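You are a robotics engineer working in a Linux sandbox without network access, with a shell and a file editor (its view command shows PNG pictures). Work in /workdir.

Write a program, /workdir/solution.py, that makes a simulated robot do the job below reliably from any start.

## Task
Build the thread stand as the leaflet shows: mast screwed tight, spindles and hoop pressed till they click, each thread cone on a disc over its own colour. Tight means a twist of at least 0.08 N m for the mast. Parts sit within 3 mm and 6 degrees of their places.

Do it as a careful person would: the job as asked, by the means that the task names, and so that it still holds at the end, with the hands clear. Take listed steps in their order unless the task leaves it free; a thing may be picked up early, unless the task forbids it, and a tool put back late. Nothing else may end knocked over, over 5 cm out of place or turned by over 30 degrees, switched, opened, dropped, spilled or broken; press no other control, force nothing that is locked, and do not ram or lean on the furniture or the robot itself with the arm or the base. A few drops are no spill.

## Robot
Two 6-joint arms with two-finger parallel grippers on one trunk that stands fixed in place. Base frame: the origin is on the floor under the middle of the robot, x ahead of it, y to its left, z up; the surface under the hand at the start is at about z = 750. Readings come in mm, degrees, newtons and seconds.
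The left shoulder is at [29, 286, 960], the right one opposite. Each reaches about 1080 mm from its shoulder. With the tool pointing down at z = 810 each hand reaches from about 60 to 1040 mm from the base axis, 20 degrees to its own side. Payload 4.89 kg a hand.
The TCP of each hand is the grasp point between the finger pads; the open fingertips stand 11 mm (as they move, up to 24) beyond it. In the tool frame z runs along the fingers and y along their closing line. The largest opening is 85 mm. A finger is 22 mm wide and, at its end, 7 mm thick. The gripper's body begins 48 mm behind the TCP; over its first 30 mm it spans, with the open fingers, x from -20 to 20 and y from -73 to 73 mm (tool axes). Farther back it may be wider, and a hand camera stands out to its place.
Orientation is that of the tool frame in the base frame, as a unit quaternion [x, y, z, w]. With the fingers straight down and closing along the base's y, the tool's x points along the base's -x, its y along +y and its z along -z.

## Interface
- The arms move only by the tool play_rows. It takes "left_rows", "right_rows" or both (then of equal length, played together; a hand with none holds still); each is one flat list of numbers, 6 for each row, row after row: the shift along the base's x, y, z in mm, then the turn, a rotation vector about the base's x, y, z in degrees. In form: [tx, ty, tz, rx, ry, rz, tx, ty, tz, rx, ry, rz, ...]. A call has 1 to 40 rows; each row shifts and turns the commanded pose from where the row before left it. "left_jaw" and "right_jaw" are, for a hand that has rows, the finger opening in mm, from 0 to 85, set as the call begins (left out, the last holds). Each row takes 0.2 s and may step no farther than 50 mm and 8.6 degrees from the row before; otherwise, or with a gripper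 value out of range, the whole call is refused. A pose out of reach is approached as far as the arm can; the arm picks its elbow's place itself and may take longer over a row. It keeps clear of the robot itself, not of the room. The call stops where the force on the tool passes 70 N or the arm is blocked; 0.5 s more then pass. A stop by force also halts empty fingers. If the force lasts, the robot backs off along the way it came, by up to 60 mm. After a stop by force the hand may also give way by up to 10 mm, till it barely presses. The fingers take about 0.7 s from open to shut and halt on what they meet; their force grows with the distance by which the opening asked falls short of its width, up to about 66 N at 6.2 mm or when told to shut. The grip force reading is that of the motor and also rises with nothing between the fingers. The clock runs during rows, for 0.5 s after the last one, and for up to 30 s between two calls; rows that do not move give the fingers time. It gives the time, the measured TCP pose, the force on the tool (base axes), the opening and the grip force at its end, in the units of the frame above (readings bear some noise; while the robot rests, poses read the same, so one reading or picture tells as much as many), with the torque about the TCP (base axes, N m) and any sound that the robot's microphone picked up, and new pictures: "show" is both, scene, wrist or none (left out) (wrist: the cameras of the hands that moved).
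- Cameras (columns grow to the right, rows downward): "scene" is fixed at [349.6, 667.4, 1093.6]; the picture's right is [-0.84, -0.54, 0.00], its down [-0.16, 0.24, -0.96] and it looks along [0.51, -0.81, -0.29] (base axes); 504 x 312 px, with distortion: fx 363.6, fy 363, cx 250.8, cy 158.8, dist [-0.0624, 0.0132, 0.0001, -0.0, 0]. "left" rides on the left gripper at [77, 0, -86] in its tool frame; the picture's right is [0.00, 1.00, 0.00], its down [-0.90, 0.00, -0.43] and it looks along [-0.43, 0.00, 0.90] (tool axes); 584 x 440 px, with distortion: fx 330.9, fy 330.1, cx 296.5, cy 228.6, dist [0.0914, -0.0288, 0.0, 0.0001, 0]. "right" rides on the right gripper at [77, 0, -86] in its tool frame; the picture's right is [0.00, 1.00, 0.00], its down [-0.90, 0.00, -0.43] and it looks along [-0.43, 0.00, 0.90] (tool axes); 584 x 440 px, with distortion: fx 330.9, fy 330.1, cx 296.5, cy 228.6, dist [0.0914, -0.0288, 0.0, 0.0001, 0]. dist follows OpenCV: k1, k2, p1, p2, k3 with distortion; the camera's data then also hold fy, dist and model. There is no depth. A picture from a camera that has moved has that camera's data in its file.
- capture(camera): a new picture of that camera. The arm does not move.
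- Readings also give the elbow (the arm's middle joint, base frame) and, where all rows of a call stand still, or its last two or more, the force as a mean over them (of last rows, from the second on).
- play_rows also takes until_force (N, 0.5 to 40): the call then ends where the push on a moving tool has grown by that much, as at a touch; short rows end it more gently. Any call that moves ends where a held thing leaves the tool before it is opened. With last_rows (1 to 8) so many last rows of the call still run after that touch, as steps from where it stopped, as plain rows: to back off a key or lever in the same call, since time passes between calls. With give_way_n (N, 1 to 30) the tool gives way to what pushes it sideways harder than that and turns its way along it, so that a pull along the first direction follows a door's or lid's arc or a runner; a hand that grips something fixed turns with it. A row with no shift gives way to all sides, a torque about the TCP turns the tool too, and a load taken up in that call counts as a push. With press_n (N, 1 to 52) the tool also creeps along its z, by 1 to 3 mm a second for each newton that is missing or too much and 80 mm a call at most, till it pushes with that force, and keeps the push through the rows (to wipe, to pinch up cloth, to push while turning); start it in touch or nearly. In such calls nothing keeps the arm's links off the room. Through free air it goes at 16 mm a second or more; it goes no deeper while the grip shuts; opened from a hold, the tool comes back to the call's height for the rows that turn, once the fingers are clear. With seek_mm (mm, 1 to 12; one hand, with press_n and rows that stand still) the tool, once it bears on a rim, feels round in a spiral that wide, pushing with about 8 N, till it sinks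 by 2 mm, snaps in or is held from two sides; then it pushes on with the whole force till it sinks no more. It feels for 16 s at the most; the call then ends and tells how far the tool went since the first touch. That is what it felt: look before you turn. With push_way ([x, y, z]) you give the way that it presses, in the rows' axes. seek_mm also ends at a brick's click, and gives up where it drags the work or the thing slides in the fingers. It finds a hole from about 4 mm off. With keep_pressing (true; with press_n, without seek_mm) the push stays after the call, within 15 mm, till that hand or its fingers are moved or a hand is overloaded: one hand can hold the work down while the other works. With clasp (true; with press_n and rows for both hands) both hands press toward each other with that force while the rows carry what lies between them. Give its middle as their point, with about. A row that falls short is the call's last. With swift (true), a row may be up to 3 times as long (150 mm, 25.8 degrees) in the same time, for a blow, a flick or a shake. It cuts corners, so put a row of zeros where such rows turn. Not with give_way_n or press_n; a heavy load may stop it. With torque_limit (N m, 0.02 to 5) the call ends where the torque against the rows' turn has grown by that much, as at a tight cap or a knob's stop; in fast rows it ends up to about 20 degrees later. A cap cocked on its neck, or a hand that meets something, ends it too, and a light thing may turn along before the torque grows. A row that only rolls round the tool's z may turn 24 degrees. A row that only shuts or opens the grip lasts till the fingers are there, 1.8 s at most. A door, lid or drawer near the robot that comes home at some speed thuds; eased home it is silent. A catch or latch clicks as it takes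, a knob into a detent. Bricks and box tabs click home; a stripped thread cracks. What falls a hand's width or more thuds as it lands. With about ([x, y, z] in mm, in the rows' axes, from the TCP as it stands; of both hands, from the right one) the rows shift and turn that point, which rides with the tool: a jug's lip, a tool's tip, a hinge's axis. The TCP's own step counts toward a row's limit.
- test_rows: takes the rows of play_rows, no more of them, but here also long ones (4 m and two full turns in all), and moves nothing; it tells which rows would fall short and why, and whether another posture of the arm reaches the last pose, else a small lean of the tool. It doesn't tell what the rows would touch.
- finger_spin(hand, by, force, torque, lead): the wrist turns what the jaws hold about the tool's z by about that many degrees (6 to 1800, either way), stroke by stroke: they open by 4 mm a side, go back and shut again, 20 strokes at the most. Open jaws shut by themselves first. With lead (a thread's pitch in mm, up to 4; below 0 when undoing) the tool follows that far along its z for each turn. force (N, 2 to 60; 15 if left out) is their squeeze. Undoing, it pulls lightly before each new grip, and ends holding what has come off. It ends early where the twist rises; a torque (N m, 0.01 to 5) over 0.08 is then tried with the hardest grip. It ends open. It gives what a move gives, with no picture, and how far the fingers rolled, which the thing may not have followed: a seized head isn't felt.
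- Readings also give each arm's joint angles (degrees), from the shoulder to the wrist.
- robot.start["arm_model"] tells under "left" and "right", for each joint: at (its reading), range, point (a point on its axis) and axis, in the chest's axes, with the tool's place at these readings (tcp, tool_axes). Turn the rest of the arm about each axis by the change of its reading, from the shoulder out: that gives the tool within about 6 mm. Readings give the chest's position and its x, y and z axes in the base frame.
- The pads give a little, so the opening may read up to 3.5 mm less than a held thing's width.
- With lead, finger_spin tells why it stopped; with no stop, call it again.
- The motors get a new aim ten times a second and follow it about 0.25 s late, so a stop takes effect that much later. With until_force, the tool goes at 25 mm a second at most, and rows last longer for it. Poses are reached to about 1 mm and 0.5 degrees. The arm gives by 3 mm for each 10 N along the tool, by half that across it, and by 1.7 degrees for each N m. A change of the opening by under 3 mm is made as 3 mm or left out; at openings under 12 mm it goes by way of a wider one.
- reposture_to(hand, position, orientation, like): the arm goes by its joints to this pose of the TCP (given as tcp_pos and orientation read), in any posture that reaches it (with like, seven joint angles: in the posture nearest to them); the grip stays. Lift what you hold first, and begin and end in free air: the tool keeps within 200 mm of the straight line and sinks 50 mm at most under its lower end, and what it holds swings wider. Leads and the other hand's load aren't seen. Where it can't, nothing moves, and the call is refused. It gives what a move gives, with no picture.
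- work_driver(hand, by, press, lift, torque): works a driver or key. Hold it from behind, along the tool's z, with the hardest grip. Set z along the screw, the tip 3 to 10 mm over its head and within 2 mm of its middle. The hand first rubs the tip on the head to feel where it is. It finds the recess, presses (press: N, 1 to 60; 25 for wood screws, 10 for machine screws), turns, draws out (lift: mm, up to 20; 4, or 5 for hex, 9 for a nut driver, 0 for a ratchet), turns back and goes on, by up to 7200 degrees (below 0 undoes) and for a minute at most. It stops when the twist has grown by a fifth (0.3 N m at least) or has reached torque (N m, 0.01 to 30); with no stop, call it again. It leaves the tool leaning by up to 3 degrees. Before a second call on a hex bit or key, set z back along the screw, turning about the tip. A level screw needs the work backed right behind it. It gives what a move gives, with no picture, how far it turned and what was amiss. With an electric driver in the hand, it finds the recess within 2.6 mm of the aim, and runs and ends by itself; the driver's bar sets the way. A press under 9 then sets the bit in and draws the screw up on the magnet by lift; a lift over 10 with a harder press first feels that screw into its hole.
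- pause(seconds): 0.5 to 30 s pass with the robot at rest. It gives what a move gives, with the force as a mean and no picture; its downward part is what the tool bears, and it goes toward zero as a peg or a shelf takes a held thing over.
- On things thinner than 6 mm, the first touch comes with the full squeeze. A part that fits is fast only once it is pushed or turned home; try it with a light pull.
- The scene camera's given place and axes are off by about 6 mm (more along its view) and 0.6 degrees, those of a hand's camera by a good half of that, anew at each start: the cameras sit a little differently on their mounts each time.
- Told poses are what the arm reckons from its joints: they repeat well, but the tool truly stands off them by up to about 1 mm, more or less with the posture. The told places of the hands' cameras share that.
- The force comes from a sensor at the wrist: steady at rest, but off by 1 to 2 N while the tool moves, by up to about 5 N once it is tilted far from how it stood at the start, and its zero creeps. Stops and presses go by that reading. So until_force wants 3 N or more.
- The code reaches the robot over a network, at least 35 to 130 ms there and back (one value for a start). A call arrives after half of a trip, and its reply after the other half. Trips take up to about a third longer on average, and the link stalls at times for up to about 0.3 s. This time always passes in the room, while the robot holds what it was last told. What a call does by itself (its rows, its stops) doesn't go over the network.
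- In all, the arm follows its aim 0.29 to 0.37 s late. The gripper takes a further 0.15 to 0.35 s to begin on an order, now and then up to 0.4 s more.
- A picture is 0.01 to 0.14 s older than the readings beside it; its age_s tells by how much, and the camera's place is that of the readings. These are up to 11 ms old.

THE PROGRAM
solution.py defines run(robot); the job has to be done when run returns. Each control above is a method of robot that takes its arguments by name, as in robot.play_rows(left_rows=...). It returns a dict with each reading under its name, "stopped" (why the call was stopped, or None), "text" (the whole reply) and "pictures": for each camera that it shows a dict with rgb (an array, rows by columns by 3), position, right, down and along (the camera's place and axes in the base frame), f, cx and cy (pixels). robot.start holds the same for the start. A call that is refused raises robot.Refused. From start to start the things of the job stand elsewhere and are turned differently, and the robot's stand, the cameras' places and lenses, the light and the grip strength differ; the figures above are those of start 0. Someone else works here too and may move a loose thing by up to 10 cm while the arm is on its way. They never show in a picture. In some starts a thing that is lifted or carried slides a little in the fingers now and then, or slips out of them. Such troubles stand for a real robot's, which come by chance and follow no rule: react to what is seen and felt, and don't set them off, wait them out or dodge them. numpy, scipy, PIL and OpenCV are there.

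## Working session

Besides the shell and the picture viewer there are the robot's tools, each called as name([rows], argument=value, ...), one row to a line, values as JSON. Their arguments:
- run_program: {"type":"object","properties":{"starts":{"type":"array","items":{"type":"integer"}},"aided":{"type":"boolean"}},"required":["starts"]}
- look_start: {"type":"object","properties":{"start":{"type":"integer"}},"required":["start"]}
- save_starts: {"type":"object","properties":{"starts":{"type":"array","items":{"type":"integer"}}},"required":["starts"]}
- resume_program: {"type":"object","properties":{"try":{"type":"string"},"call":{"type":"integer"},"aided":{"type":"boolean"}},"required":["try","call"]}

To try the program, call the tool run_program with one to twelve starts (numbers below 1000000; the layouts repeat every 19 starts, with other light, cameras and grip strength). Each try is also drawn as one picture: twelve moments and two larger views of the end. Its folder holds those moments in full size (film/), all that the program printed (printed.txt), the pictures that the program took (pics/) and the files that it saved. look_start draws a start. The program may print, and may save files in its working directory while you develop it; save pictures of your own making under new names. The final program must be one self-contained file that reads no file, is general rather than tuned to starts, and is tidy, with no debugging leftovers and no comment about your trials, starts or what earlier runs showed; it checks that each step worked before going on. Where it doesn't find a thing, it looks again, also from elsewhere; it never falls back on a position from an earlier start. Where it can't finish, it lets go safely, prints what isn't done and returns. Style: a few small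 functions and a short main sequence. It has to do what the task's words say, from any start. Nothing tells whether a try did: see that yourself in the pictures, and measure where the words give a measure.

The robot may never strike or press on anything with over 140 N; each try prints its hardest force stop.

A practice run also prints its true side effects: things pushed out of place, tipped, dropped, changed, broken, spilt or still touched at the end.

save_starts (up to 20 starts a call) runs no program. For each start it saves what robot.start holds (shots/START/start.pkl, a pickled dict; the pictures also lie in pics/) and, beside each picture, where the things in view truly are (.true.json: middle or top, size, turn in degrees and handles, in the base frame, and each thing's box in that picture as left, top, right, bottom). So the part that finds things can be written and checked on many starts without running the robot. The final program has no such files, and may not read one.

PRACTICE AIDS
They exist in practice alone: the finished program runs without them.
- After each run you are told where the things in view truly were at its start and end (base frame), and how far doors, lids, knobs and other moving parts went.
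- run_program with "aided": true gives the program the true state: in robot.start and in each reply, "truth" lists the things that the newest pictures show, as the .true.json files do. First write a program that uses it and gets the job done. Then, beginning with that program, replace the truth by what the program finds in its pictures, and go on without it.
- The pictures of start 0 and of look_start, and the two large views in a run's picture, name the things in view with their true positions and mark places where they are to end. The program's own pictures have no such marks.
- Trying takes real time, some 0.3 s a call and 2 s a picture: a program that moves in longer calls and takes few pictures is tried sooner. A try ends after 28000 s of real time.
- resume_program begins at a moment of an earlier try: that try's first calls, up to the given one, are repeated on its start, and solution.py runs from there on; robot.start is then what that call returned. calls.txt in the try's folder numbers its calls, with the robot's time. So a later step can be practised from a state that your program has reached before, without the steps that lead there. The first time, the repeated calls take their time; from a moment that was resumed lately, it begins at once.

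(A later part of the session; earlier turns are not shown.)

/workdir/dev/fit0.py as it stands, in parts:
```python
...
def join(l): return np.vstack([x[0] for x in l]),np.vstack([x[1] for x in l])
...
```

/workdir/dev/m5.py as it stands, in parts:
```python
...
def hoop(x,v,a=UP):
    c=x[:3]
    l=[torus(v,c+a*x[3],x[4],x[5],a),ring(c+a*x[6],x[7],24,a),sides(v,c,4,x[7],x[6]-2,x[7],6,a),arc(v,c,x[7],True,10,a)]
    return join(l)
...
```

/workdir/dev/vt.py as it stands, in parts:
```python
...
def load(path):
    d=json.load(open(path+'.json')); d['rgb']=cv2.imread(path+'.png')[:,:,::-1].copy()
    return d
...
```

```bash
cd /workdir; python3 - <<'E'
import json
for tag in ['l1','l2','l3','c0','c1','c2','c3']:
    T=json.load(open('/workdir/runs/010_start23/truth_%s.json'%tag))
    print(tag,[ (t['centre'],t['yaw']) for t in T if 'disc' in t['name'] and t['centre'][0]>640])
E
grep -n "slip\|left the" -B3 -A2 runs/010_start32/log.txt | cut -c1-260; ls runs/004_start0; sed -n 1,40p runs/004_start0/printed.txt | cut -c1-200
```

```text
l1 [([672.0, 368.0, 763.0], -90.0), ([672.0, 300.0, 763.0], -90.0), ([668.0, 219.0, 763.0], 13.0)]
l2 [([672.0, 368.0, 763.0], -90.0), ([672.0, 300.0, 763.0], -90.0), ([668.0, 219.0, 763.0], 13.0)]
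l3 [([672.0, 368.0, 763.0], -90.0), ([672.0, 300.0, 763.0], -90.0), ([668.0, 219.0, 763.0], 13.0)]
c0 [([672.0, 368.0, 763.0], -90.0), ([672.0, 300.0, 763.0], -90.0), ([668.0, 219.0, 763.0], 13.0)]
c1 [([672.0, 368.0, 763.0], -90.0), ([672.0, 300.0, 763.0], -90.0), ([668.0, 219.0, 763.0], 13.0)]
c2 [([670.0, 350.0, 763.0], -87.0), ([714.0, 272.0, 763.0], -82.0), ([674.0, 202.0, 763.0], 15.0)]
c3 [([672.0, 363.0, 763.0], -89.0), ([713.0, 283.0, 763.0], -84.0), ([671.0, 215.0, 763.0], 14.0)]
34-go[722. 150. 880.] l t=65 [722.1 150.3 880.5] F [-0.3, 0.3, -0.5] M [-0.04, -0.06, 0.01] w 53.5 0.0 
35-go[722.  150.  781.5] l t=67 [721.9 151.1 787.1] F [-2.7, 2.9, 15.0] M [0.5, 0.19, 0.06] w 54.8 5.1 
36-jaw l t=69 [723.5 148.9 792.1] F [0.1, -0.3, 23.4] M [-0.07, 0.2, -0.02] w 0.0 36.0 
37:go[723.5 148.9 922.1] l t=70 [721.9 149.5 890.1] F [-0.2, 0.0, -0.3] M [0.0, -0.03, -0.01] w 0.0 34.0 ['stopped in row 3 (left hand): the held thing left the tool; the commanded pose is now the measured one']
38-go[620.  50. 930.] l t=72 [619.6  50.2 930. ] F [0.2, 0.1, -0.3] M [-0.01, 0.03, 0.01] w 0.0 33.7 
39-go[723.5 148.9 902.1] l t=75 [723.4 148.6 901.9] F [0.0, 0.0, 0.0] M [-0.01, 0.0, 0.0] w 0.0 34.8 
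calls.txt
film
film.png
pics
printed.txt
solution.py
left [ 560  330 1100] [559.4, 330.1, 1099.8] [0.0, 1.0, 0.0, 0.0] None 2.1 [0.1, 0.8, -0.1] 85.3 0.1
right [ 600 -150 1000] [600.3, -150.0, 999.7] [0.001, 1.0, 0.0, 0.0] None 4.2 [-0.4, 0.2, -0.3] 85.3 0.1
left [ 600.   139.3 1112.7] [600.6, 139.1, 1112.5] [0.598, 0.598, -0.377, 0.377] None 8.2 [-1.1, -1.3, -0.3] 85.3 0.0
right [ 600 -150 1000] [600.3, -150.2, 1000.0] [-0.706, 0.708, 0.001, 0.0] None 11.9 [-0.5, 0.5, 0.0] 85.3 0.2
right [ 600 -150 1000] [600.3, -150.1, 1000.0] [-0.706, 0.708, 0.001, 0.0] None 14.4 [-0.7, 0.5, 0.1] 42.4 0.0
right [ 600 -150 1000] [600.3, -150.2, 1000.0] [-0.706, 0.708, 0.001, 0.0] None 16.4 [-0.6, 0.5, -0.2] 8.3 0.1
right [ 600 -150 1000] [600.5, -150.3, 1000.0] [0.708, 0.706, -0.001, 0.0] None 22.3 [-0.9, 0.0, 0.0] 19.5 0.1
left [ 560  400 1100] [559.7, 399.8, 1099.9] [-0.001, 1.0, -0.001, -0.001] None 26.4 [0.1, 0.1, 0.4] 85.3 0.1
right [ 650 -100 1000] [650.6, -99.3, 1000.6] [0.001, 1.0, 0.0, -0.001] None 30.1 [-0.5, 0.5, -0.7] 84.8 0.1
right [809. -34. 917.] [809.6, -33.7, 916.9] [0.001, 0.999, 0.001, -0.048] None 32.4 [-0.8, 0.2, 0.3] 85.3 0.0
right [826. -51. 917.] [826.3, -50.3, 917.0] [-0.705, 0.707, -0.036, -0.036] None 36.0 [-0.6, 0.4, 0.3] 84.8 0.1
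right [826. -17. 917.] [826.3, -15.8, 917.1] [0.706, 0.706, 0.035, -0.033] None 41.9 [-0.5, 0.5, -0.2] 84.8 0.1
right [795.5 -34.  914.8] [796.0, -32.5, 914.4] [0.001, 1.0, 0.0, -0.001] None 45.6 [-0.4, 0.2, -0.3] 84.8 0.0
right [826 -34 850] [826.8, -33.1, 850.0] [-0.094, 0.996, 0.001, 0.001] None 47.3 [-0.4, 0.8, 0.0] 44.7 0.0
right [826 -34 789] [826.7, -33.0, 788.9] [-0.094, 0.996, 0.001, 0.001] None 49.5 [-0.7, 0.1, 0.4] 44.7 0.0
right [826 -34 789] [827.0, -34.2, 789.2] [-0.094, 0.996, 0.0, 0.001] None 51.6 [-0.9, -3.0, 0.6] 23.9 65.8
right [826 -34 789] [827.0, -34.2, 789.2] [-0.094, 0.996, 0.0, 0.001] None 53.0 [-0.7, -2.6, 1.1] 23.9 66.3
right [826 -34 801] [827.1, -32.8, 793.4] [-0.094, 0.996, 0.001, 0.001] None 54.9 [-0.5, 0.4, -22.4] 23.9 65.7
right [700 -34 801] [700.6, -33.1, 800.1] [-0.466, 0.885, 0.001, -0.004] None 58.8 [-0.5, 0.4, -23.4] 23.9 65.9
right [700 -34 789] [700.8, -33.0, 789.1] [-0.466, 0.885, 0.0, -0.002] None 60.6 [-0.4, 0.0, -20.6] 23.9 65.8
right [700 -34 789] [700.5, -32.5, 788.6] [-0.466, 0.885, 0.001, 0.002] None 62.5 [-0.6, 0.4, 0.4] 45.2 0.1
right [700 -34 950] [700.4, -32.7, 950.4] [0.003, 1.0, 0.001, -0.003] None 65.2 [-0.7, 0.0, -0.2] 45.2 0.0
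clock: 62.5
left_tcp_pos: [560.0, 399.6, 1099.9]
left_orientation: [-0.001, 1.0, -0.002, -0.001]
left_ft_force: [0.3, 0.4, 0.7]
left_mean force: [0.1, 0.19, 0.61]
left_moment: [-0.05, 0.05, -0.01]
left_grip_width: 85.3
left_finger_force: 0.1
left_joint angles: [-13.3, -1.0, 0.0, 97.3, 96.2, 89.9, -13.2]
left_elbow: [54.2, 411.1, 1385.1]
right_tcp_pos: [700.5, -32.5, 788.6]
right_orientation: [-0.466, 0.885, 0.001, 0.002]
right_ft_force: [-0.6, 0.4, 0.4]
right_mean force: [-0.89, 0.08, -2.27]
right_moment: [-0.06, -0.08, 0.01]
right_grip_width: 45.2
right_finger_force: 0.1
right_joint angles: [20.8, 47.0, 0.0, 77.1, 124.3, 89.9, -34.7]
```

```bash
cd /workdir; python3 - <<'E'
import pickle,numpy as np
d=pickle.load(open('shots/0/start.pkl','rb'))
print([k for k in d])
print({k:v for k,v in d['pictures']['left'].items() if k!='rgb'})
import pprint; pprint.pprint(d['arm_model']['left'],width=200)
E
ls runs/00[3-9]_start0/pics | grep png | tr '\n' ' '
```

```text
['stopped', 'text', 'clock', 'left_tcp_pos', 'left_orientation', 'left_ft_force', 'left_moment', 'left_grip_width', 'left_finger_force', 'left_joint angles', 'left_elbow', 'right_tcp_pos', 'right_orientation', 'right_ft_force', 'right_moment', 'right_grip_width', 'right_finger_force', 'right_joint angles', 'right_elbow', 'chest position', 'chest axes', 'pictures', 'arm_model']
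{'position': array([ 455.7,  173.4, 1149.7]), 'right': array([1.3e-03, 1.0e+00, 7.0e-04]), 'down': array([ 0.9027, -0.0015,  0.4303]), 'along': array([ 4.303e-01,  1.000e-04, -9.027e-01]), 'f': 330.9, 'cx': 296.5, 'cy': 228.6, 'fy': 330.1, 'dist': array([ 0.0914, -0.0288,  0.    ,  0.0001,  0.    ]), 'model': 'radial', 'age_s': 0.083}
{'at': [12.97, 4.35, 0.0, 97.18, 101.49, 90.03, 12.95],
 'axis': [[0.0, 0.0, -1.0], [0.2245, 0.9745, 0.0], [0.0, 0.0, 0.0], [0.2245, 0.9745, 0.0], [-0.2245, -0.9745, 0.0], [0.9745, -0.2245, -0.0006], [0.0005, -0.0006, 1.0]],
 'point': [[60.0, 420.0, 0.0], [29.0, 285.5, 0.0], [29.0, 285.5, 0.0], [89.9, 405.9, 423.8], [464.1, 319.7, 345.4], [435.6, 196.0, 345.4], [533.0, 173.6, 245.4]],
 'range': [[-170.0, 170.0], [-95.0, 112.0], [0.0, 0.0], [2.0, 164.0], [-66.0, 273.0], [-170.0, 170.0], [-175.0, 175.0]],
 'slides': [False, False, False, False, False, False, False],
 'tcp': [533.0, 173.7, 103.3],
 'tool_axes': [[-1.0, 0.0004, 0.0005], [0.0004, 1.0, 0.0006], [-0.0005, 0.0006, -1.0]]}
000_left.png 000_right.png 000_scene.png 002_left.png 003_left.png 005_left.png 006_left.png 007_left.png 010_right.png 011_right.png 013_right.png 014_right.png 015_right.png 000_left.png 000_right.png 000_scene.png 003_left.png 006_left.png 009_left.png 011_left.png 014_left.png 018_right.png 019_right.png 021_right.png 023_right.png 024_right.png 026_right.png 035_right.png 035_scene.png 036_right.png 036_scene.png 038_right.png 046_right.png 051_right.png 053_right.png 057_right.png 060_right.png 063_right.png 065_right.png 067_right.png 070_right.png 072_right.png 037_right.png 037_scene.png 050_right.png 053_right.png 055_right.png 058_right.png 061_right.png 064_right.png 067_right.png 072_right.png 077_right.png 079_right.png 084_right.png 090_right.png 094_right.png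 097_right.png 102_right.png 104_right.png 109_right.png 115_right.png 119_right.png 096_left.png 099_left.png 101_left.png 103_left.png 105_left.png 107_left.png 110_left.png 114_left.png 116_left.png 120_left.png 124_left.png 127_left.png 130_left.png 134_left.png 136_left.png 141_left.png 143_left.png 146_left.png 149_right.png 154_right.png 156_right.png 159_right.png 166_right.png 170_right.png 122_right.png 127_left.png 129_left.png 131_left.png 133_left.png 135_left.png 137_left.png 140_left.png 144_left.png 146_left.png 150_left.png 153_left.png 157_left.png 160_left.png 164_left.png 166_left.png 170_left.png 173_left.png 176_left.png 179_right.png 183_right.png 185_right.png 189_right.png 195_right.png 199_right.png 123_right.png 143_right.png 151_right.png 
```

```bash
mkdir -p /workdir/src && cd /workdir/src && cat > a_head.py <<'E'
"""Builds the thread stand: mast, six spindles, six discs, six cones by colour, hoop.

All lengths are mm, all angles degrees. Every part is a turned shape, which is found by matching its
outline to the edges in the hand cameras' pictures.
"""
import itertools

import cv2
import numpy as np
from scipy.optimize import least_squares, linear_sum_assignment
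from scipy.spatial.transform import Rotation as Rot

UP = np.array([0., 0., 1.])
TABLE, TRAY = 750., 758.


class Trouble(Exception):
    """A step did not work."""


def unit(v):
    return v / np.maximum(np.linalg.norm(v, axis=-1, keepdims=True), 1e-9)


def level(heading):
    """The level unit vector(s) of a heading."""
    a = np.radians(heading)
    return np.stack([np.cos(a), np.sin(a), 0 * a], -1)


def turn(vector):
    return Rot.from_rotvec(vector, degrees=True)


def swing(axis):
    """The shortest turn that takes the vertical to an axis."""
    return Rot.from_quat([-axis[1], axis[0], 0, 1.000001 + axis[2]])


def lean(axis):
    return np.degrees(np.arccos(np.clip(axis[..., 2], -1, 1)))


def grid(*ranges):
    return np.stack(np.meshgrid(*ranges, indexing='ij'), -1).reshape(-1, len(ranges)).astype(float)


E
cat > b_see.py <<'E'
# ---------------------------------------------------------------- the parts

class Shape:
    """A turned part: (height, radius) corners from foot to top, and further rings that show on it."""

    def __init__(self, name, profile, rings=()):
        self.name, self.profile = name, np.array(profile, np.float32)
        self.height, self.radius = map(float, self.profile.max(0))
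        edges = []
        for z, r in [*profile, *rings]:
            count = int(np.clip(r, 8, 48))
            edges += [(z, r, (k + .5) * 2 * np.pi / count, 0, 0) for k in range(count)]
        for (z0, r0), (z1, r1) in zip(profile, profile[1:]):
            count = int((z1 - z0) / 4)
            edges += [(z0 + (z1 - z0) * t, r0 + (r1 - r0) * t, 0, side, (r1 - r0) / (z1 - z0))
                      for t in (np.arange(count) + .5) / max(count, 1) for side in (-1, 1)]
        self.edges = np.array(edges, np.float32)

    def outline(self, foot, axis, eye, stride=1):
        """Edge points and tangents as seen from eye, and which are in sight, for many poses at once."""
        z, r, angle, side, slope = self.edges[::stride].T
        foot, axis = np.float32(foot), np.float32(axis)
        to_eye = np.float32(eye) - foot
        high = (to_eye * axis).sum(-1, keepdims=True)
        far = np.linalg.norm(to_eye - high * axis, axis=-1, keepdims=True)
        u = unit(to_eye - high * axis)
        frame = np.stack([u, np.cross(axis, u), axis], -2)
        graze = (r + slope * (high - z)) / np.maximum(far, 1e-3)
        angle = angle + side * np.arccos(np.clip(graze, -1, 1))
        cos, sin, ring = np.cos(angle), np.sin(angle), 1 - side * side
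        points = np.stack([r * cos, r * sin, z + 0 * cos], -1)
        tangents = np.stack([slope * cos - ring * sin, slope * sin + ring * cos, side * side + 0 * cos], -1)
        seen = (ring > 0) | (np.abs(graze) < 1)
        ray = unit(np.stack([far, 0 * far, high], -1) - points)
        for step in (1.5, 5, 12, 25, 50):
            x, y, h = np.moveaxis(points + step * ray, -1, 0)
            seen &= np.hypot(x, y) > np.interp(h, *self.profile.T, left=0, right=0) - .2
        return foot[..., None, :] + points @ frame, tangents @ frame, seen


BASE = Shape('base', [(0, 100), (14, 100)])
MAST = Shape('mast', [(0, 8), (170, 8), (170.1, 4), (182, 4)])
SPINDLE = Shape('spindle', [(0, 4), (10.9, 4), (11, 9), (15, 9), (15.1, 4), (102, 4)])
DISC = Shape('disc', [(0, 21), (10, 21)], [(10, 4.8)])
CONE = Shape('cone', [(0, 21), (6, 21), (6.1, 17.7), (58, 16.8), (61, 10), (69, 10)], [(69, 4.7)])
HOOP = Shape('hoop', [(0, 12), (25, 12)], [(4.2, 62.2), (4.2, 65.4)])


class Part:
    """A shape at a place: the middle of its foot, its axis and, for base and hoop, its heading."""

    def __init__(self, shape, foot, axis=UP, heading=0.):
        self.shape, self.foot, self.axis, self.heading = shape, np.array(foot, float), unit(np.array(axis, float)), heading

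    def at(self, height):
        return self.foot + height * self.axis

    def moved(self, change):
        """Shifted by change[:3] and turned about its middle by change[3:6]."""
        axis, half = turn(change[3:6]).apply(self.axis), self.shape.height / 2
        return Part(self.shape, self.at(half) + change[:3] - half * axis, axis, self.heading + change[5])

    def outline(self, eye):
        return self.shape.outline(self.foot, self.axis, eye)


# ---------------------------------------------------------------- seeing

def hand_boxes(opening):
    """The gripper as boxes in the tool frame, each as (lowest corner, highest corner)."""
    y, tip = opening / 2, 24 - 13 * (opening / 85) ** 2.6
    finger = [((-11, y, -14), (11, y + 8, tip)), ((-14, y, -30), (14, y + 22, -14)), ((-19, min(y, 30), -62), (19, 60 + y * .3, -30))]
    other = [((a[0], -b[1], a[2]), (b[0], -a[1], b[2])) for a, b in finger]
    body = [((-20, -63, -100), (20, 63, -48)), ((-38, -38, -185), (38, 38, -100)),
            ((-54, -18, -118), (-30, 18, -81)), ((38, -14, -112), (97, 14, -80))]
    return np.array(finger + other + body, float)


class View:
    """A hand camera's picture, with its edge directions and with the fingers masked out."""

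    def __init__(self, picture, tcp, tool, opening, mount):
        self.picture = picture
        self.lens = np.array([[picture['f'], 0, picture['cx']], [0, picture['fy'], picture['cy']], [0, 0, 1]])
        raw = np.dstack([picture['rgb'], np.full(picture['rgb'].shape[:2], 255, np.uint8)])
        raw = cv2.undistort(raw, self.lens, np.array(picture['dist']))
        self.image = cv2.GaussianBlur(np.float32(raw[..., :3]), (0, 0), .6)
        self.image *= 120 / np.percentile(self.image, 70)
        self.free = np.float32(cv2.erode(raw[..., 3], np.ones((5, 5))) > 250)
        self.remount(mount)
        for box in hand_boxes(opening)[:6]:
            self.hide(tcp + tool.apply(list(itertools.product(*box.T))))
        gx, gy = (cv2.Sobel(self.image, -1, k, 1 - k) / 8 for k in (1, 0))
        power = (gx * gx + gy * gy).sum(2)
        grain = np.dstack([(gy * gy - gx * gx).sum(2), -2 * (gx * gy).sum(2)]) / (power + 12)[..., None]
        self.fine, self.coarse = (cv2.GaussianBlur(grain, (0, 0), blur) for blur in (.5, 1.6))

    def remount(self, mount):
        """Corrects the camera's told place by a shift and a turn in its own axes."""
        axes = Rot.from_matrix([self.picture[k] for k in ('right', 'down', 'along')])
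        self.eye = self.picture['position'] + axes.inv().apply(mount[:3])
        self.matrix = (self.lens @ (turn(mount[3:]) * axes).as_matrix()).T

    def project(self, points):
        q = (points - self.eye.astype(points.dtype)) @ self.matrix.astype(points.dtype)
        return q[..., :2] / np.maximum(q[..., 2:], 5)

    def sample(self, image, uv):
        uv = np.float32(uv)
        values = cv2.remap(image, np.atleast_3d(uv.T).T.reshape(uv.shape[0], -1, 2), None, cv2.INTER_LINEAR)
        return values.reshape(uv.shape[:-1] + image.shape[2:])

    def hide(self, points):
        hull = cv2.convexHull(np.int32(np.round(self.project(points))))
        cv2.fillConvexPoly(self.free, hull, 0)
        cv2.polylines(self.free, [hull], True, 0, 5)


def likeness(shape, feet, axes, views, fine=False, stride=1):
    """For each pose, how well the pictures' edges run along the shape's outline (1 at best)."""
    total = weight = 0
    for view in views:
        points, tangents, seen = shape.outline(feet, axes, view.eye, stride)
        uv = view.project(points)
        du, dv = np.moveaxis(view.project(points + tangents) - uv, -1, 0)
        grain = view.sample(view.fine if fine else view.coarse, uv)
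        length = np.hypot(du, dv) + 1e-6
        free = view.sample(view.free, uv)
        total += (seen * free * (grain[..., 0] * (du * du - dv * dv) + grain[..., 1] * 2 * du * dv) / length).sum(-1)
        weight += (seen * (.3 + .7 * free) * length).sum(-1)
    return total / (weight + 1e-6)


def nearest_edges(view, points, tangents, seen, reach):
    """For each outline point the edge pixel across it, the direction across and a weight."""
    uv = view.project(points)
    along = unit(view.project(points + tangents) - uv)
    across = along[:, ::-1] * [1, -1]
    steps = np.arange(-reach - 1, reach + 1.01, .5)
    line = uv[:, None] + steps[:, None] * across[:, None]
    profile = sum(view.sample(view.image, line + k * along[:, None]) for k in (-1.2, 0, 1.2)) / 3
    slope = np.linalg.norm(profile[:, 2:] - profile[:, :-2], axis=2)
    before, here, after = slope[:, :-2], slope[:, 1:-1], slope[:, 2:]
    peak = (here >= before) & (here >= after)
    best = np.arange(len(uv)), np.argmax(here * peak * np.exp(-(steps[2:-2] / reach) ** 2), 1)
    a, b, c = before[best], here[best], after[best]
    offset = steps[2:-2][best[1]] + .25 * np.clip((a - c) / np.minimum(a - 2 * b + c, -1e-6), -1, 1)
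    weight = seen * view.sample(view.free, uv) * peak[best] * np.clip((b - 2) / 6, 0, 1)
    return uv + offset[:, None] * across, across, weight


def fit_edges(outline, views, spread, reaches):
    """The numbers, each expected within its spread, that lay outline(numbers, view) on the edges."""
    x = np.zeros(len(spread))
    for reach in reaches:
        edges = [nearest_edges(view, *outline(x * spread, view), reach) for view in views]

        def misses(x):
            points = [outline(x * spread, view)[0] for view in views]
            return np.concatenate([((view.project(p) - uv) * across).sum(1) * weight
                                   for view, p, (uv, across, weight) in zip(views, points, edges)] + [x * .3])

        def slopes(x):
            return np.transpose([(misses(x + step) - misses(x - step)) / .1 for step in np.eye(len(x)) * .05])

        x = least_squares(misses, x, slopes, loss='cauchy', f_scale=reach / 4, max_nfev=5).x
    return x * spread


def refine(part, views, spread, reaches=(4, 2.5, 1.5)):
    """The part moved on to the edges; spread has a row for each way in which it may move."""
    spread = np.array(spread, float)
    x = fit_edges(lambda x, view: part.moved(x @ spread).outline(view.eye), views, np.ones(len(spread)), reaches)
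    part = part.moved(x @ spread)
    part.match = float(likeness(part.shape, part.foot[None], part.axis[None], views, fine=True)[0])
    return part


E
cat > /workdir/dev/build.sh <<'E'
cd /workdir/src && cat $(ls [a-z]_*.py) > /workdir/dev/stand.py
E
cat > /workdir/dev/tv.py <<'E'
import sys; sys.path.insert(0,'/workdir/dev')
import json, glob, time, numpy as np, cv2
import stand as S
from stand import *
np.set_printoptions(precision=2,suppress=True,linewidth=170)
CAM=np.array([[0,1,0],[-0.903,0,-0.43],[-0.43,0,0.903]])
def loadv(path,opening=85,mount=None):
    d=json.load(open(path+'.json')); d['rgb']=cv2.imread(path+'.png')[:,:,::-1].copy()
    for k in ('position','right','down','along'): d[k]=np.array(d[k])
    tool=Rot.from_matrix(np.array([d['right'],d['down'],d['along']]).T@CAM)
    tcp=d['position']-tool.apply([77,0,-86])
    v=View(d,tcp,tool,opening,np.zeros(6) if mount is None else mount); v.tcp=tcp; v.tool=tool; v.name=path
    return v
def draw(v,parts,sc=2,box=None,mask=False):
    im=np.clip(v.image*1.25,0,255)
    if mask: im[v.free<.5]=im[v.free<.5]*.7+[70,0,0]
    im=cv2.resize(im.astype(np.uint8),None,fx=sc,fy=sc,interpolation=cv2.INTER_CUBIC); U=[]
    for p in parts:
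        P,T,s=p.outline(v.eye) if hasattr(p,'outline') else p
        uv=(v.project(P[s])+.5)*sc-.5; U.append(uv)
        for q in uv:
            if np.abs(q).max()<1e4: cv2.circle(im,(int(round(q[0]*8)),int(round(q[1]*8))),8,(0,255,255),-1,cv2.LINE_AA,3)
    if box and U:
        uv=np.vstack(U); lo=np.maximum(uv.min(0)-box,0).astype(int); hi=np.maximum(uv.max(0)+box,lo+2).astype(int); im=im[lo[1]:hi[1],lo[0]:hi[0]]
    return im
def tile(ims,cols=None):
    cols=cols or len(ims); h=max(i.shape[0] for i in ims); w=max(i.shape[1] for i in ims)
    ims=[cv2.copyMakeBorder(i,0,h-i.shape[0],0,w-i.shape[1],0) if i.size else np.zeros((h,w,3),np.uint8) for i in ims]
    while len(ims)%cols: ims.append(np.zeros_like(ims[0]))
    return np.vstack([np.hstack(ims[i:i+cols]) for i in range(0,len(ims),cols)])
def save(im,n='a'): cv2.imwrite('/workdir/tmp/%s.png'%n,np.ascontiguousarray(im[:,:,::-1]))
E
sh /workdir/dev/build.sh; cd /workdir; python3 - <<'E'
import sys; sys.path.insert(0,'dev')
from tv import *
ims=[]
for p,w,m in [('runs/003_start0/pics/005_left',85,0),('runs/003_start0/pics/010_right',85,0),('runs/010_start21/pics/030_left',42,0),('runs/010_start21/pics/086_left',35,0),('runs/006_start0/pics/058_right',8,0),('runs/005_start0/pics/046_right',16,0)]:
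    mount=None
    if 'start0' in p: mount=np.array([-0.15,-1.8,3.7,-0.17,-0.07,0.12] if 'right' in p else [0.75,1.41,-3.5,0.07,0.03,0.34])
    try: v=loadv(p,w,mount); ims.append(draw(v,[],1,mask=True))
    except Exception as e: print(p,e)
save(tile(ims,3))
E
```

```text
(no output)
```

View /workdir/tmp/a.png

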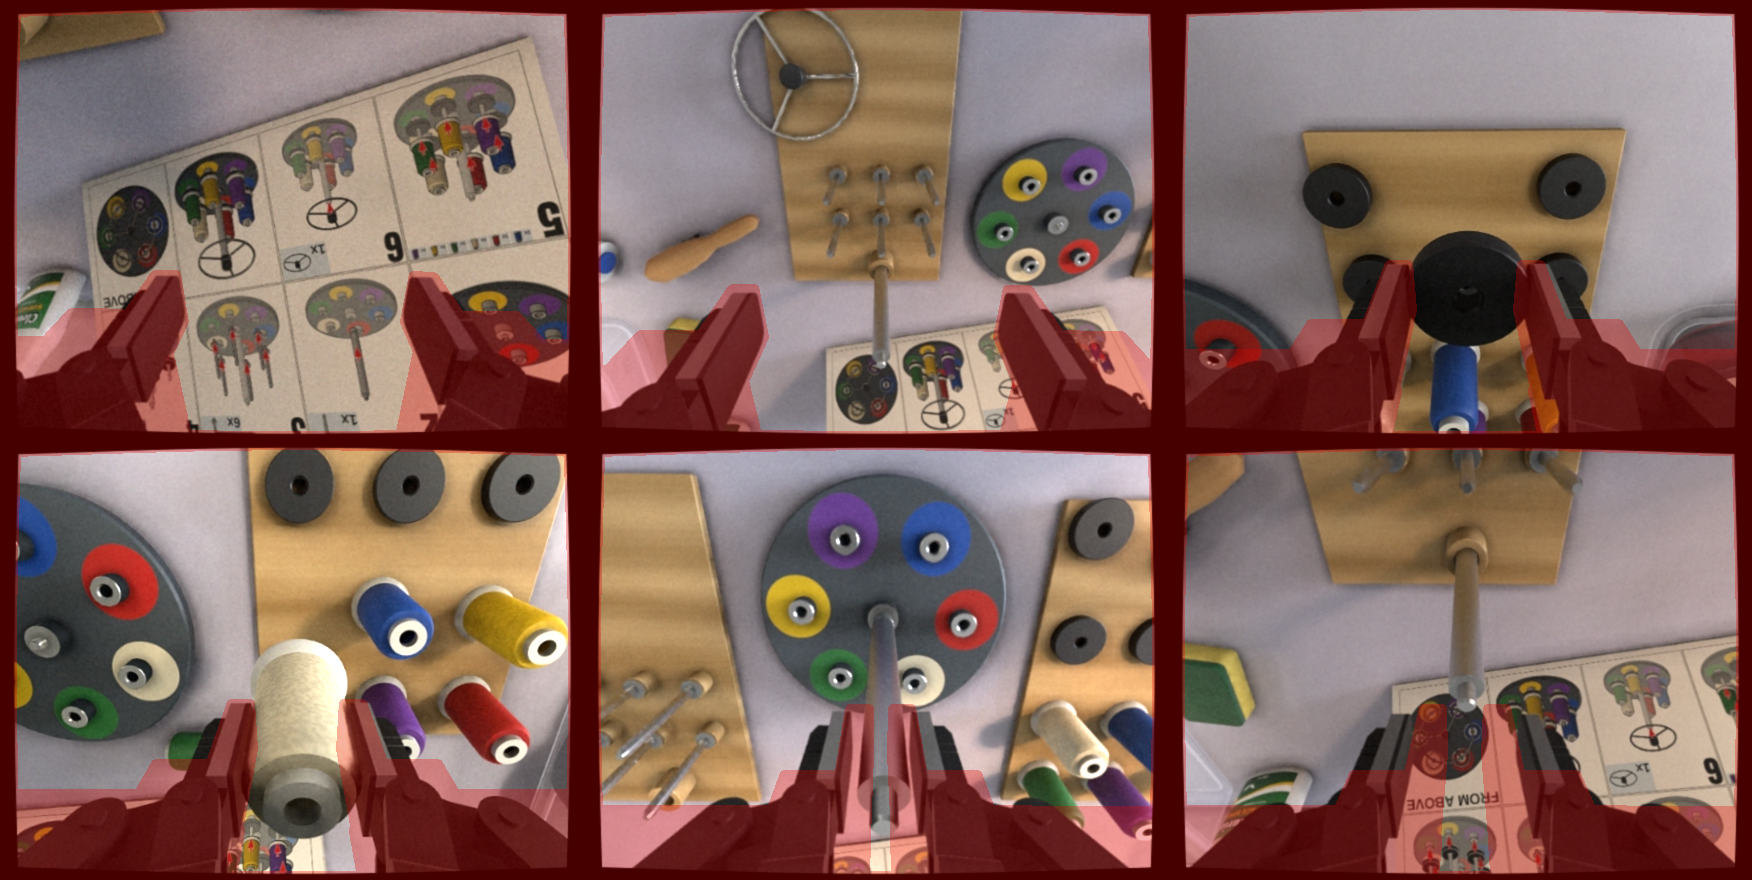

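```bash
cd /workdir/src && python3 - <<'E'
s=open('b_see.py').read()
a=s.index('def hand_boxes'); b=s.index('class View')
s=s[:a]+'''def hand_boxes(opening):
    """The gripper as boxes in the tool frame, each as (lowest corner, highest corner), fingers first."""
    y = opening / 2
    tip = np.sqrt(57 ** 2 - (y - 5) ** 2) - 32
    finger = [((-11, y, tip - 12), (11, y + 9, tip)), ((-11, y, tip - 38), (11, y + 14, tip - 12)),
              ((-19, y + 3, tip - 58), (19, y + 31, tip - 38)), ((-19, y + 3, -62), (19, 48 + y * .6, tip - 58))]
    finger += [((a[0], -b[1], a[2]), (b[0], -a[1], b[2])) for a, b in finger]
    body = [((-20, -61 - y * .28, -100), (20, 61 + y * .28, -48)), ((-38, -27, -190), (38, 27, -78)),
            ((-27, -38, -190), (27, 38, -78)), ((-54, -18, -118), (-30, 18, -81)), ((38, -14, -112), (97, 14, -80))]
    return np.array(finger + body, float)


'''+s[b:]
s=s.replace("hand_boxes(opening)[:6]","hand_boxes(opening)[:8]")
s=s.replace("values = cv2.remap(image, np.atleast_3d(uv.T).T.reshape(uv.shape[0], -1, 2), None, cv2.INTER_LINEAR)","values = cv2.remap(image, uv.reshape(len(uv), -1, 2), None, cv2.INTER_LINEAR)")
s=s.replace('''# ---------------------------------------------------------------- seeing
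''','''class Base(Part):
    """The round plate with its six colour patches and their sockets."""

    def __init__(self, foot, heading=0.):
        super().__init__(BASE, foot, UP, heading)

    def moved(self, change):
        return Base(self.foot + change[:3], self.heading + change[5])

    def around(self, radius, height, aside=0):
        """Six points, one toward each patch."""
        return self.at(height) + radius * level(self.heading + aside + 60 * np.arange(6))

    def outline(self, eye):
        spokes, tangents = (level(np.arange(0., 360, 9) + k) for k in (0, 90))
        patches = (self.around(69, BASE.height)[:, None] + 26 * spokes).reshape(-1, 3)
        marks = patches, np.tile(tangents, (6, 1)), np.ones(len(patches), bool)
        return [np.concatenate(pair) for pair in zip(super().outline(eye), marks)]


# ---------------------------------------------------------------- seeing
''')
open('b_see.py','w').write(s)
E
cat > c_find.py <<'E'
# ---------------------------------------------------------------- finding

def best_poses(shape, feet, axes, views, count):
    """The poses that match best, no two of them at the same place."""
    for stride, keep in ((5, 1500), (1, 400)):
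        score = np.concatenate([likeness(shape, feet[k:k + 4000], axes[k:k + 4000], views, stride=stride)
                                for k in range(0, len(feet), 4000)])
        order = np.argsort(-score)[:keep]
        feet, axes = feet[order], axes[order]
    found = []
    for part in map(Part, itertools.repeat(shape), feet, axes):
        if len(found) < count and all(apart(part, other) > 12 for other in found):
            found.append(part)
    return found


def apart(a, b):
    return np.linalg.norm(a.at(a.shape.height / 2) - b.at(b.shape.height / 2))


def patch_colours(base, views):
    """The colour of each patch, read at its outer edge, where nothing that is mounted hides it."""
    points = np.stack([base.around(radius, BASE.height, aside) for radius, aside in grid([87, 90], [-5, 0, 5])], 1)
    colours = [np.where(view.sample(view.free, uv)[..., None] > .9, view.sample(view.image, uv), np.nan)
               for view in views for uv in [view.project(points)]]
    return np.ma.median(np.ma.masked_invalid(np.concatenate(colours, 1)), 1).filled(0)


def base_match(base, view):
    points, tangents, seen = (a[len(BASE.edges):] for a in base.outline(view.eye))
    uv = view.project(points)
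    du, dv = unit(view.project(points + tangents) - uv).T
    grain = view.sample(view.coarse, uv)
    return np.mean(view.sample(view.free, uv) * (grain[:, 0] * (du * du - dv * dv) + grain[:, 1] * 2 * du * dv))


def find_base(view):
    """The base, wherever it stands in one picture, or None."""
    feet = grid(np.arange(450, 1050, 4), np.arange(-300, 300, 4), [TABLE])
    bases = []
    for plate in best_poses(BASE, feet, np.tile(UP, (len(feet), 1)), [view], 4):
        base = max((Base(plate.foot, heading) for heading in range(0, 60, 2)), key=lambda b: base_match(b, view))
        bases.append(refine(base, [view], np.diag([5, 5, 2, 0, 0, 3.])[[0, 1, 2, 5]], (6, 3, 2)))
    base = max(bases, key=lambda b: base_match(b, view))
    return base if base_match(base, view) > .2 else None


def calibrate(base, views):
    """The base and the camera's true place on its mount, fitted together to views from all round."""
    def outline(x, view):
        view.remount(x[6:])
        return base.moved(x[:6]).outline(view.eye)

    spread = np.array([5, 5, .3, 1e-6, 1e-6, 2, 3, 3, 4, .4, .4, .4])
    x = fit_edges(outline, views, spread, (9, 6, 3, 2, 1.5))
    for view in views:
        view.remount(x[6:])
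    return base.moved(x[:6]), x[6:]


E
sh /workdir/dev/build.sh; cd /workdir; cat > dev/t1.py <<'E'
from tv import *
import pickle
out={}
for s in (20,21,23,26,32,37):
    d='runs/010_start%d/'%s
    T=[t for t in json.load(open(d+'truth_r2.json')) if 'base' in t['name']][0]
    for h,ns in (('right',['006','008','003','000']),('left',['014','017','019','000'])):
        vs=[loadv(d+'pics/%s_%s'%(n,h)) for n in ns]
        t=time.time(); bs=[find_base(v) for v in vs]; t1=time.time()-t
        print(s,h,[None if b is None else (np.round(b.foot[:2]-T['centre'][:2]).tolist(),round(float(base_match(b,v)),2)) for b,v in zip(bs,vs)],'%.1fs'%t1)
        b=max([(base_match(b,v),i) for i,(b,v) in enumerate(zip(bs,vs)) if b])[1]; b=bs[b]; b.foot[2]=750
        t=time.time(); b,m=calibrate(b,vs)
        print('   ',b.foot-[*T['centre'][:2],750],round((b.heading-T['yaw']+30)%60-30,1),m,[round(float(base_match(b,v)),2) for v in vs],'%.1fs'%(time.time()-t))
        out[s,h]=m
pickle.dump(out,open('tmp/mounts.pkl','wb'))
E
python3 dev/t1.py
```

```text
20 right [([-2.0, -10.0], 0.72), ([-6.0, 8.0], 0.74), ([-8.0, -1.0], 0.54), ([-9.0, -2.0], 0.75)] 1.9s
    [ 0.35 -0.07  0.93] 0.1 [-0.57  3.06 12.9   0.15 -0.3  -0.35] [0.72, 0.74, 0.54, 0.75] 1.4s
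20 left [([-2.0, 0.0], 0.54), ([-0.0, -2.0], 0.3), ([-1.0, 2.0], 0.41), ([-1.0, -1.0], 0.48)] 1.9s
    [-1.01  0.41  1.45] 0.1 [-0.18 -0.53 -3.71  0.12 -0.03  0.43] [0.54, 0.3, 0.41, 0.47] 1.4s
21 right [([0.0, 2.0], 0.73), ([-1.0, -3.0], 0.77), ([1.0, -1.0], 0.58), ([1.0, -1.0], 0.74)] 2.0s
    [-1.64 -0.25 -0.57] 0.4 [ 1.48 -2.04  0.06 -0.15  0.07 -0.01] [0.74, 0.77, 0.58, 0.74] 1.4s
21 left [([-6.0, 1.0], 0.59), ([-6.0, 6.0], 0.31), ([-7.0, -5.0], 0.27), ([-7.0, -1.0], 0.37)] 2.1s
    [-0.7  -0.4   0.76] 0.6 [-1.6   1.76 11.31  0.02 -0.17 -0.05] [0.59, 0.31, 0.27, 0.37] 1.5s
23 right [([-3.0, -3.0], 0.76), ([1.0, 2.0], 0.78), ([1.0, 1.0], 0.63), ([-1.0, 1.0], 0.7)] 2.1s
    [ 0.22 -1.15  0.68] 0.4 [-2.11 -1.57  7.71 -0.09  0.02  0.1 ] [0.77, 0.78, 0.63, 0.7] 1.3s
23 left [([-3.0, -3.0], 0.67), ([-4.0, -2.0], 0.29), ([1.0, -3.0], 0.34), ([-2.0, -3.0], 0.52)] 2.0s
    [-3.29  0.58  0.29] 0.0 [ 5.31 -0.16 -1.64  0.42  0.2  -0.63] [0.67, 0.29, 0.34, 0.52] 1.3s
26 right [([1.0, -2.0], 0.76), ([1.0, 1.0], 0.79), ([-2.0, 0.0], 0.56), ([-1.0, 0.0], 0.42)] 2.0s
    [ 1.32 -0.28  0.79] 0.5 [-0.07  1.35 -1.41  0.34 -0.01 -0.21] [0.76, 0.79, 0.56, 0.42] 1.4s
26 left [([-2.0, -1.0], 0.53), ([-3.0, 1.0], 0.35), ([-4.0, -3.0], 0.45), None] 2.0s
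    [-0.44 -0.21  1.06] 0.4 [-1.5  -1.34  6.15  0.22 -0.32 -0.02] [0.53, 0.35, 0.45, 0.16] 1.4s
32 right [([-2.0, -0.0], 0.71), ([-1.0, 2.0], 0.75), ([2.0, 1.0], 0.54), ([-0.0, 0.0], 0.26)] 2.0s
    [-0.9   1.05  0.1 ] 0.4 [ 1.24 -2.51  7.32 -0.19  0.29  0.39] [0.72, 0.75, 0.54, 0.26] 1.3s
32 left [([6.0, -5.0], 0.47), ([3.0, -11.0], 0.34), ([9.0, 1.0], 0.33), None] 2.0s
    [ 0.49 -0.52  0.78] 0.3 [ 4.56 -5.98 -7.96  0.25  0.04  0.16] [0.47, 0.33, 0.33, 0.13] 1.4s
37 right [([5.0, -1.0], 0.76), ([0.0, -4.0], 0.79), ([2.0, -4.0], 0.61), ([3.0, -3.0], 0.47)] 2.0s
    [ 1.87 -0.48 -0.  ] 0.3 [ 2.42  1.5  -2.93 -0.09 -0.17 -0.07] [0.76, 0.79, 0.61, 0.47] 1.2s
37 left [([1.0, -0.0], 0.54), ([1.0, -4.0], 0.29), ([-1.0, 1.0], 0.38), None] 2.0s
    [-1.4  -1.61  0.93] 0.1 [-2.22 -4.98  0.57  0.3  -0.2  -0.06] [0.54, 0.29, 0.38, 0.16] 1.2s
```

```bash
cd /workdir/src && cat >> c_find.py <<'E'
def tint(colour):
    """A colour without its brightness."""
    return unit(np.asarray(colour) + 10.)


def resting_poses(shape, views, centre, radius, floors, axes, colour):
    """Poses in which the shape rests on one of the floors with its middle on something in every picture."""
    span = np.arange(-radius, radius + 1, 3)
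    spots = centre[:2] + grid(span, span)
    heights, radii = shape.profile.T
    rise = np.max((shape.height / 2 - heights) * axes[:, 2:] + radii * np.hypot(*axes[:, :2].T)[:, None], 1)
    marks = [view.marks(colour) for view in views]
    feet, turned = [], []
    for floor, (axis, height) in itertools.product(floors, zip(axes, rise)):
        middles = np.c_[spots, np.full(len(spots), floor + height)]
        votes = [(view.sample(view.free, uv), view.sample(mark, uv))
                 for view, mark in zip(views, marks) for uv in [view.project(middles)]]
        free, hit = np.moveaxis(votes, 1, 0) > .5
        keep = ((free & hit).sum(0) > (free & ~hit).sum(0)) | (len(axes) == 1)
        feet.append(middles[keep] - axis * shape.height / 2)
        turned.append(np.tile(axis, (keep.sum(), 1)))
    return np.vstack(feet), np.vstack(turned)


E
python3 - <<'E'
s=open('b_see.py').read()
s=s.replace('''    def hide(self''','''    def marks(self, colour):
        """Where the picture has about this colour or, with none given, where it has edges."""
        if colour is None:
            return np.float32(cv2.blur(np.linalg.norm(self.fine, axis=2), (9, 9)) > .25)
        return cv2.dilate(np.float32(np.linalg.norm(tint(self.image) - tint(colour), axis=2) < .15), np.ones((5, 5)))

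    def hide(self''')
open('b_see.py','w').write(s)
E
sh /workdir/dev/build.sh; cd /workdir; cat > dev/t2.py <<'E'
from tv import *
import pickle
M=pickle.load(open('tmp/mounts.pkl','rb'))
FREE=np.diag([3,3,3,10,10,0.])[:5]
ims=[]
for s in (20,21,23,26,32,37):
    d='runs/010_start%d/'%s
    T=json.load(open(d+'truth_l1.json'))+json.load(open(d+'truth_r1.json'))
    L=[loadv(d+'pics/%s_left'%n,85,M[s,'left']) for n in ['014','017','019']]
    R=[loadv(d+'pics/%s_right'%n,85,M[s,'right']) for n in ['003','011','000']]
    for shape,vs,key,floors,n in ((DISC,L,'disc',[758],8),(CONE,L,'thread cone',[758],8),(SPINDLE,R,'spindle',[762],8),(MAST,R,'spindle',[758],3),(HOOP,R,'spindle',[758],3)):
        tr=np.array([t['centre'] for t in T if key in t['name']]); t0=time.time()
        f,a=resting_poses(shape,vs,tr.mean(0),200,floors,UP[None],None)
        ps=[refine(p,vs,FREE) for p in best_poses(shape,f,a,vs,n)]
        o=[]
        for p in ps:
            c=p.at(shape.height/2); e=c-tr[np.argmin(np.linalg.norm(tr-c,axis=1))]
            o.append('%.2f(%s|%.0f)'%(p.match,','.join('%.0f'%x for x in e),lean(p.axis)))
        print(s,shape.name,'%.1fs'%(time.time()-t0),' '.join(o))
        if s in(20,26): ims.append(draw(vs[0] if shape!=HOOP else vs[1],[p for p in ps if p.match>.3],2,20))
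save(tile(ims,5))
E
python3 dev/t2.py
```

```text
20 disc 1.6s 0.85(-1,1,0|2) 0.85(-2,1,0|3) 0.84(-1,1,-0|2) 0.87(-2,1,0|4) 0.82(-1,0,0|1) 0.83(-1,0,0|3) 0.45(158,-126,2|10) 0.44(64,20,-2|14)
20 cone 2.0s 0.80(-0,0,2|0) 0.73(-1,1,1|0) 0.71(-1,1,1|0) 0.70(-1,0,2|0) 0.71(-0,1,2|0) 0.66(-0,1,1|0) 0.34(-85,1,-2|3) 0.29(-153,1,-2|2)
20 spindle 1.8s 0.56(1,-0,-1|2) 0.50(1,-0,-0|1) 0.30(212,-22,-55|13) 0.32(125,-3,5|2) 0.42(2,0,-0|1) 0.44(56,0,-1|2) 0.28(179,-14,-29|10) 0.48(55,0,-0|2)
20 mast 1.0s 0.40(125,-0,45|1) 0.40(126,-1,53|0) 0.46(125,-0,33|0)
20 hoop 1.1s 0.65(-116,-86,-46|3) 0.40(-113,-74,-43|2) 0.38(-123,-77,-43|2)
21 disc 1.4s 0.90(-2,0,-1|3) 0.86(-2,0,-0|2) 0.90(-2,-0,-0|2) 0.87(-1,-0,-0|2) 0.89(-1,0,-1|1) 0.78(-1,-0,0|1) 0.45(82,1,-2|16) 0.43(125,-125,-1|8)
21 cone 1.9s 0.76(-1,0,1|0) 0.75(-1,1,0|0) 0.73(-1,0,0|0) 0.72(-1,1,0|0) 0.64(-1,-0,1|0) 0.32(-85,0,-2|3) 0.30(-148,8,1|3) 0.27(-148,-13,-1|1)
21 spindle 1.9s 0.53(-2,-0,-1|0) 0.50(-2,-0,0|0) 0.50(52,-0,-1|1) 0.46(52,0,-1|2) 0.50(-3,-0,-0|1) 0.41(52,0,-2|1) 0.30(126,-2,-2|3) 0.28(55,-106,2|3)
21 mast 1.0s 0.35(117,-0,35|0) 0.30(164,-13,28|2) 0.28(167,-14,38|1)
21 hoop 1.1s 0.62(-130,-50,-43|1) 0.36(-129,-42,-46|2) 0.29(54,107,-43|3)
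23 disc 1.6s 0.88(-2,1,1|3) 0.85(-2,1,0|2) 0.85(-2,2,1|2) 0.80(-3,1,-0|1) 0.81(-3,1,-1|2) 0.55(-2,2,-2|2) 0.45(53,-93,1|14) 0.45(92,-2,1|6)
23 cone 1.9s 0.77(-2,1,2|0) 0.75(-2,1,2|0) 0.72(-1,0,2|0) 0.71(-2,0,1|0) 0.68(-2,-0,1|0) 0.64(-2,0,2|0) 0.31(-96,3,-0|1) 0.28(-155,1,0|1)
23 spindle 1.9s 0.50(1,-1,1|1) 0.52(55,-2,-0|2) 0.53(-0,-1,1|1) 0.33(121,-5,12|2) 0.34(194,-13,-21|21) 0.45(56,-2,1|1) 0.46(-0,-1,1|2) 0.28(168,-9,-15|5)
23 mast 1.0s 0.39(121,-2,53|4) 0.38(122,-2,34|1) 0.34(124,-3,41|5)
23 hoop 1.1s 0.76(-144,14,-41|1) 0.36(-1,151,-52|4) 0.28(34,116,-44|7)
26 disc 1.6s 0.84(-0,0,0|2) 0.84(-0,0,1|4) 0.86(-0,1,0|1) 0.87(-0,1,1|2) 0.82(-0,0,-0|2) 0.82(-0,1,1|2) 0.46(84,0,0|8) 0.45(156,1,-0|6)
26 cone 1.9s 0.77(0,0,2|0) 0.70(0,0,2|0) 0.71(1,0,1|0) 0.70(-0,-0,1|0) 0.68(0,-0,2|0) 0.32(-84,1,-2|2) 0.29(-152,-0,0|1) 0.28(-152,-5,1|1)
26 spindle 1.9s 0.52(1,-0,1|0) 0.34(124,-5,9|2) 0.52(56,-1,0|2) 0.33(161,-12,-4|1) 0.49(2,-0,-1|2) 0.44(56,-0,-1|0) 0.31(170,-14,-0|1) 0.31(122,-5,19|2)
26 mast 1.0s 0.41(125,-1,63|2) 0.44(124,-1,49|4) 0.42(123,-1,58|4)
26 hoop 1.0s 0.73(-144,11,-41|1) 0.35(51,142,-44|2) 0.34(-154,14,-43|4)
32 disc 1.6s 0.85(1,0,-1|4) 0.81(1,-0,-1|2) 0.84(1,0,-1|2) 0.84(0,0,-1|3) 0.82(0,-0,-1|3) 0.81(1,-0,-1|5) 0.37(64,45,0|3) 0.43(84,-0,0|5)
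32 cone 1.9s 0.74(1,-0,1|0) 0.67(1,0,1|1) 0.65(1,-0,1|0) 0.65(1,-0,1|0) 0.63(1,-0,1|1) 0.31(-83,-1,-1|2) 0.30(-153,-2,1|0) 0.29(-154,-0,1|1)
32 spindle 1.8s 0.48(-1,1,-2|2) 0.47(-1,1,-1|1) 0.49(-1,1,-1|2) 0.46(54,1,-1|1) 0.42(54,1,-1|1) 0.23(140,-0,-8|3) 0.31(54,1,-1|1) 0.20(120,-3,-1|1)
32 mast 1.0s 0.27(120,0,32|2) 0.28(120,0,36|2) 0.22(161,-11,31|0)
32 hoop 1.1s 0.70(-118,0,-42|1) 0.32(29,150,-44|4) 0.31(49,109,-48|1)
37 disc 1.5s 0.86(-2,-1,-0|2) 0.85(-2,-1,-1|2) 0.86(-2,-1,-0|2) 0.85(-2,-1,-0|1) 0.89(-2,-0,-0|3) 0.54(0,-7,0|4) 0.41(63,-1,3|13) 0.45(155,-1,-1|3)
37 cone 1.8s 0.80(-1,-1,1|0) 0.72(-1,-0,0|0) 0.72(-1,-0,0|0) 0.71(-1,-1,1|0) 0.71(-1,-1,1|0) 0.63(-1,-1,1|0) 0.27(-131,-68,0|2) 0.29(-85,-2,1|2)
37 spindle 1.8s 0.55(2,-1,1|0) 0.44(57,-2,1|1) 0.35(177,33,-3|3) 0.48(2,-1,-1|1) 0.39(184,33,-1|9) 0.36(137,-3,-2|1) 0.47(57,-2,-1|1) 0.27(163,-9,-5|5)
37 mast 1.0s 0.38(123,-4,40|2) 0.36(130,-6,57|6) 0.37(122,-4,26|0)
37 hoop 1.1s 0.73(-134,7,-42|0) 0.31(4,133,-47|1) 0.29(51,132,-44|3)
```

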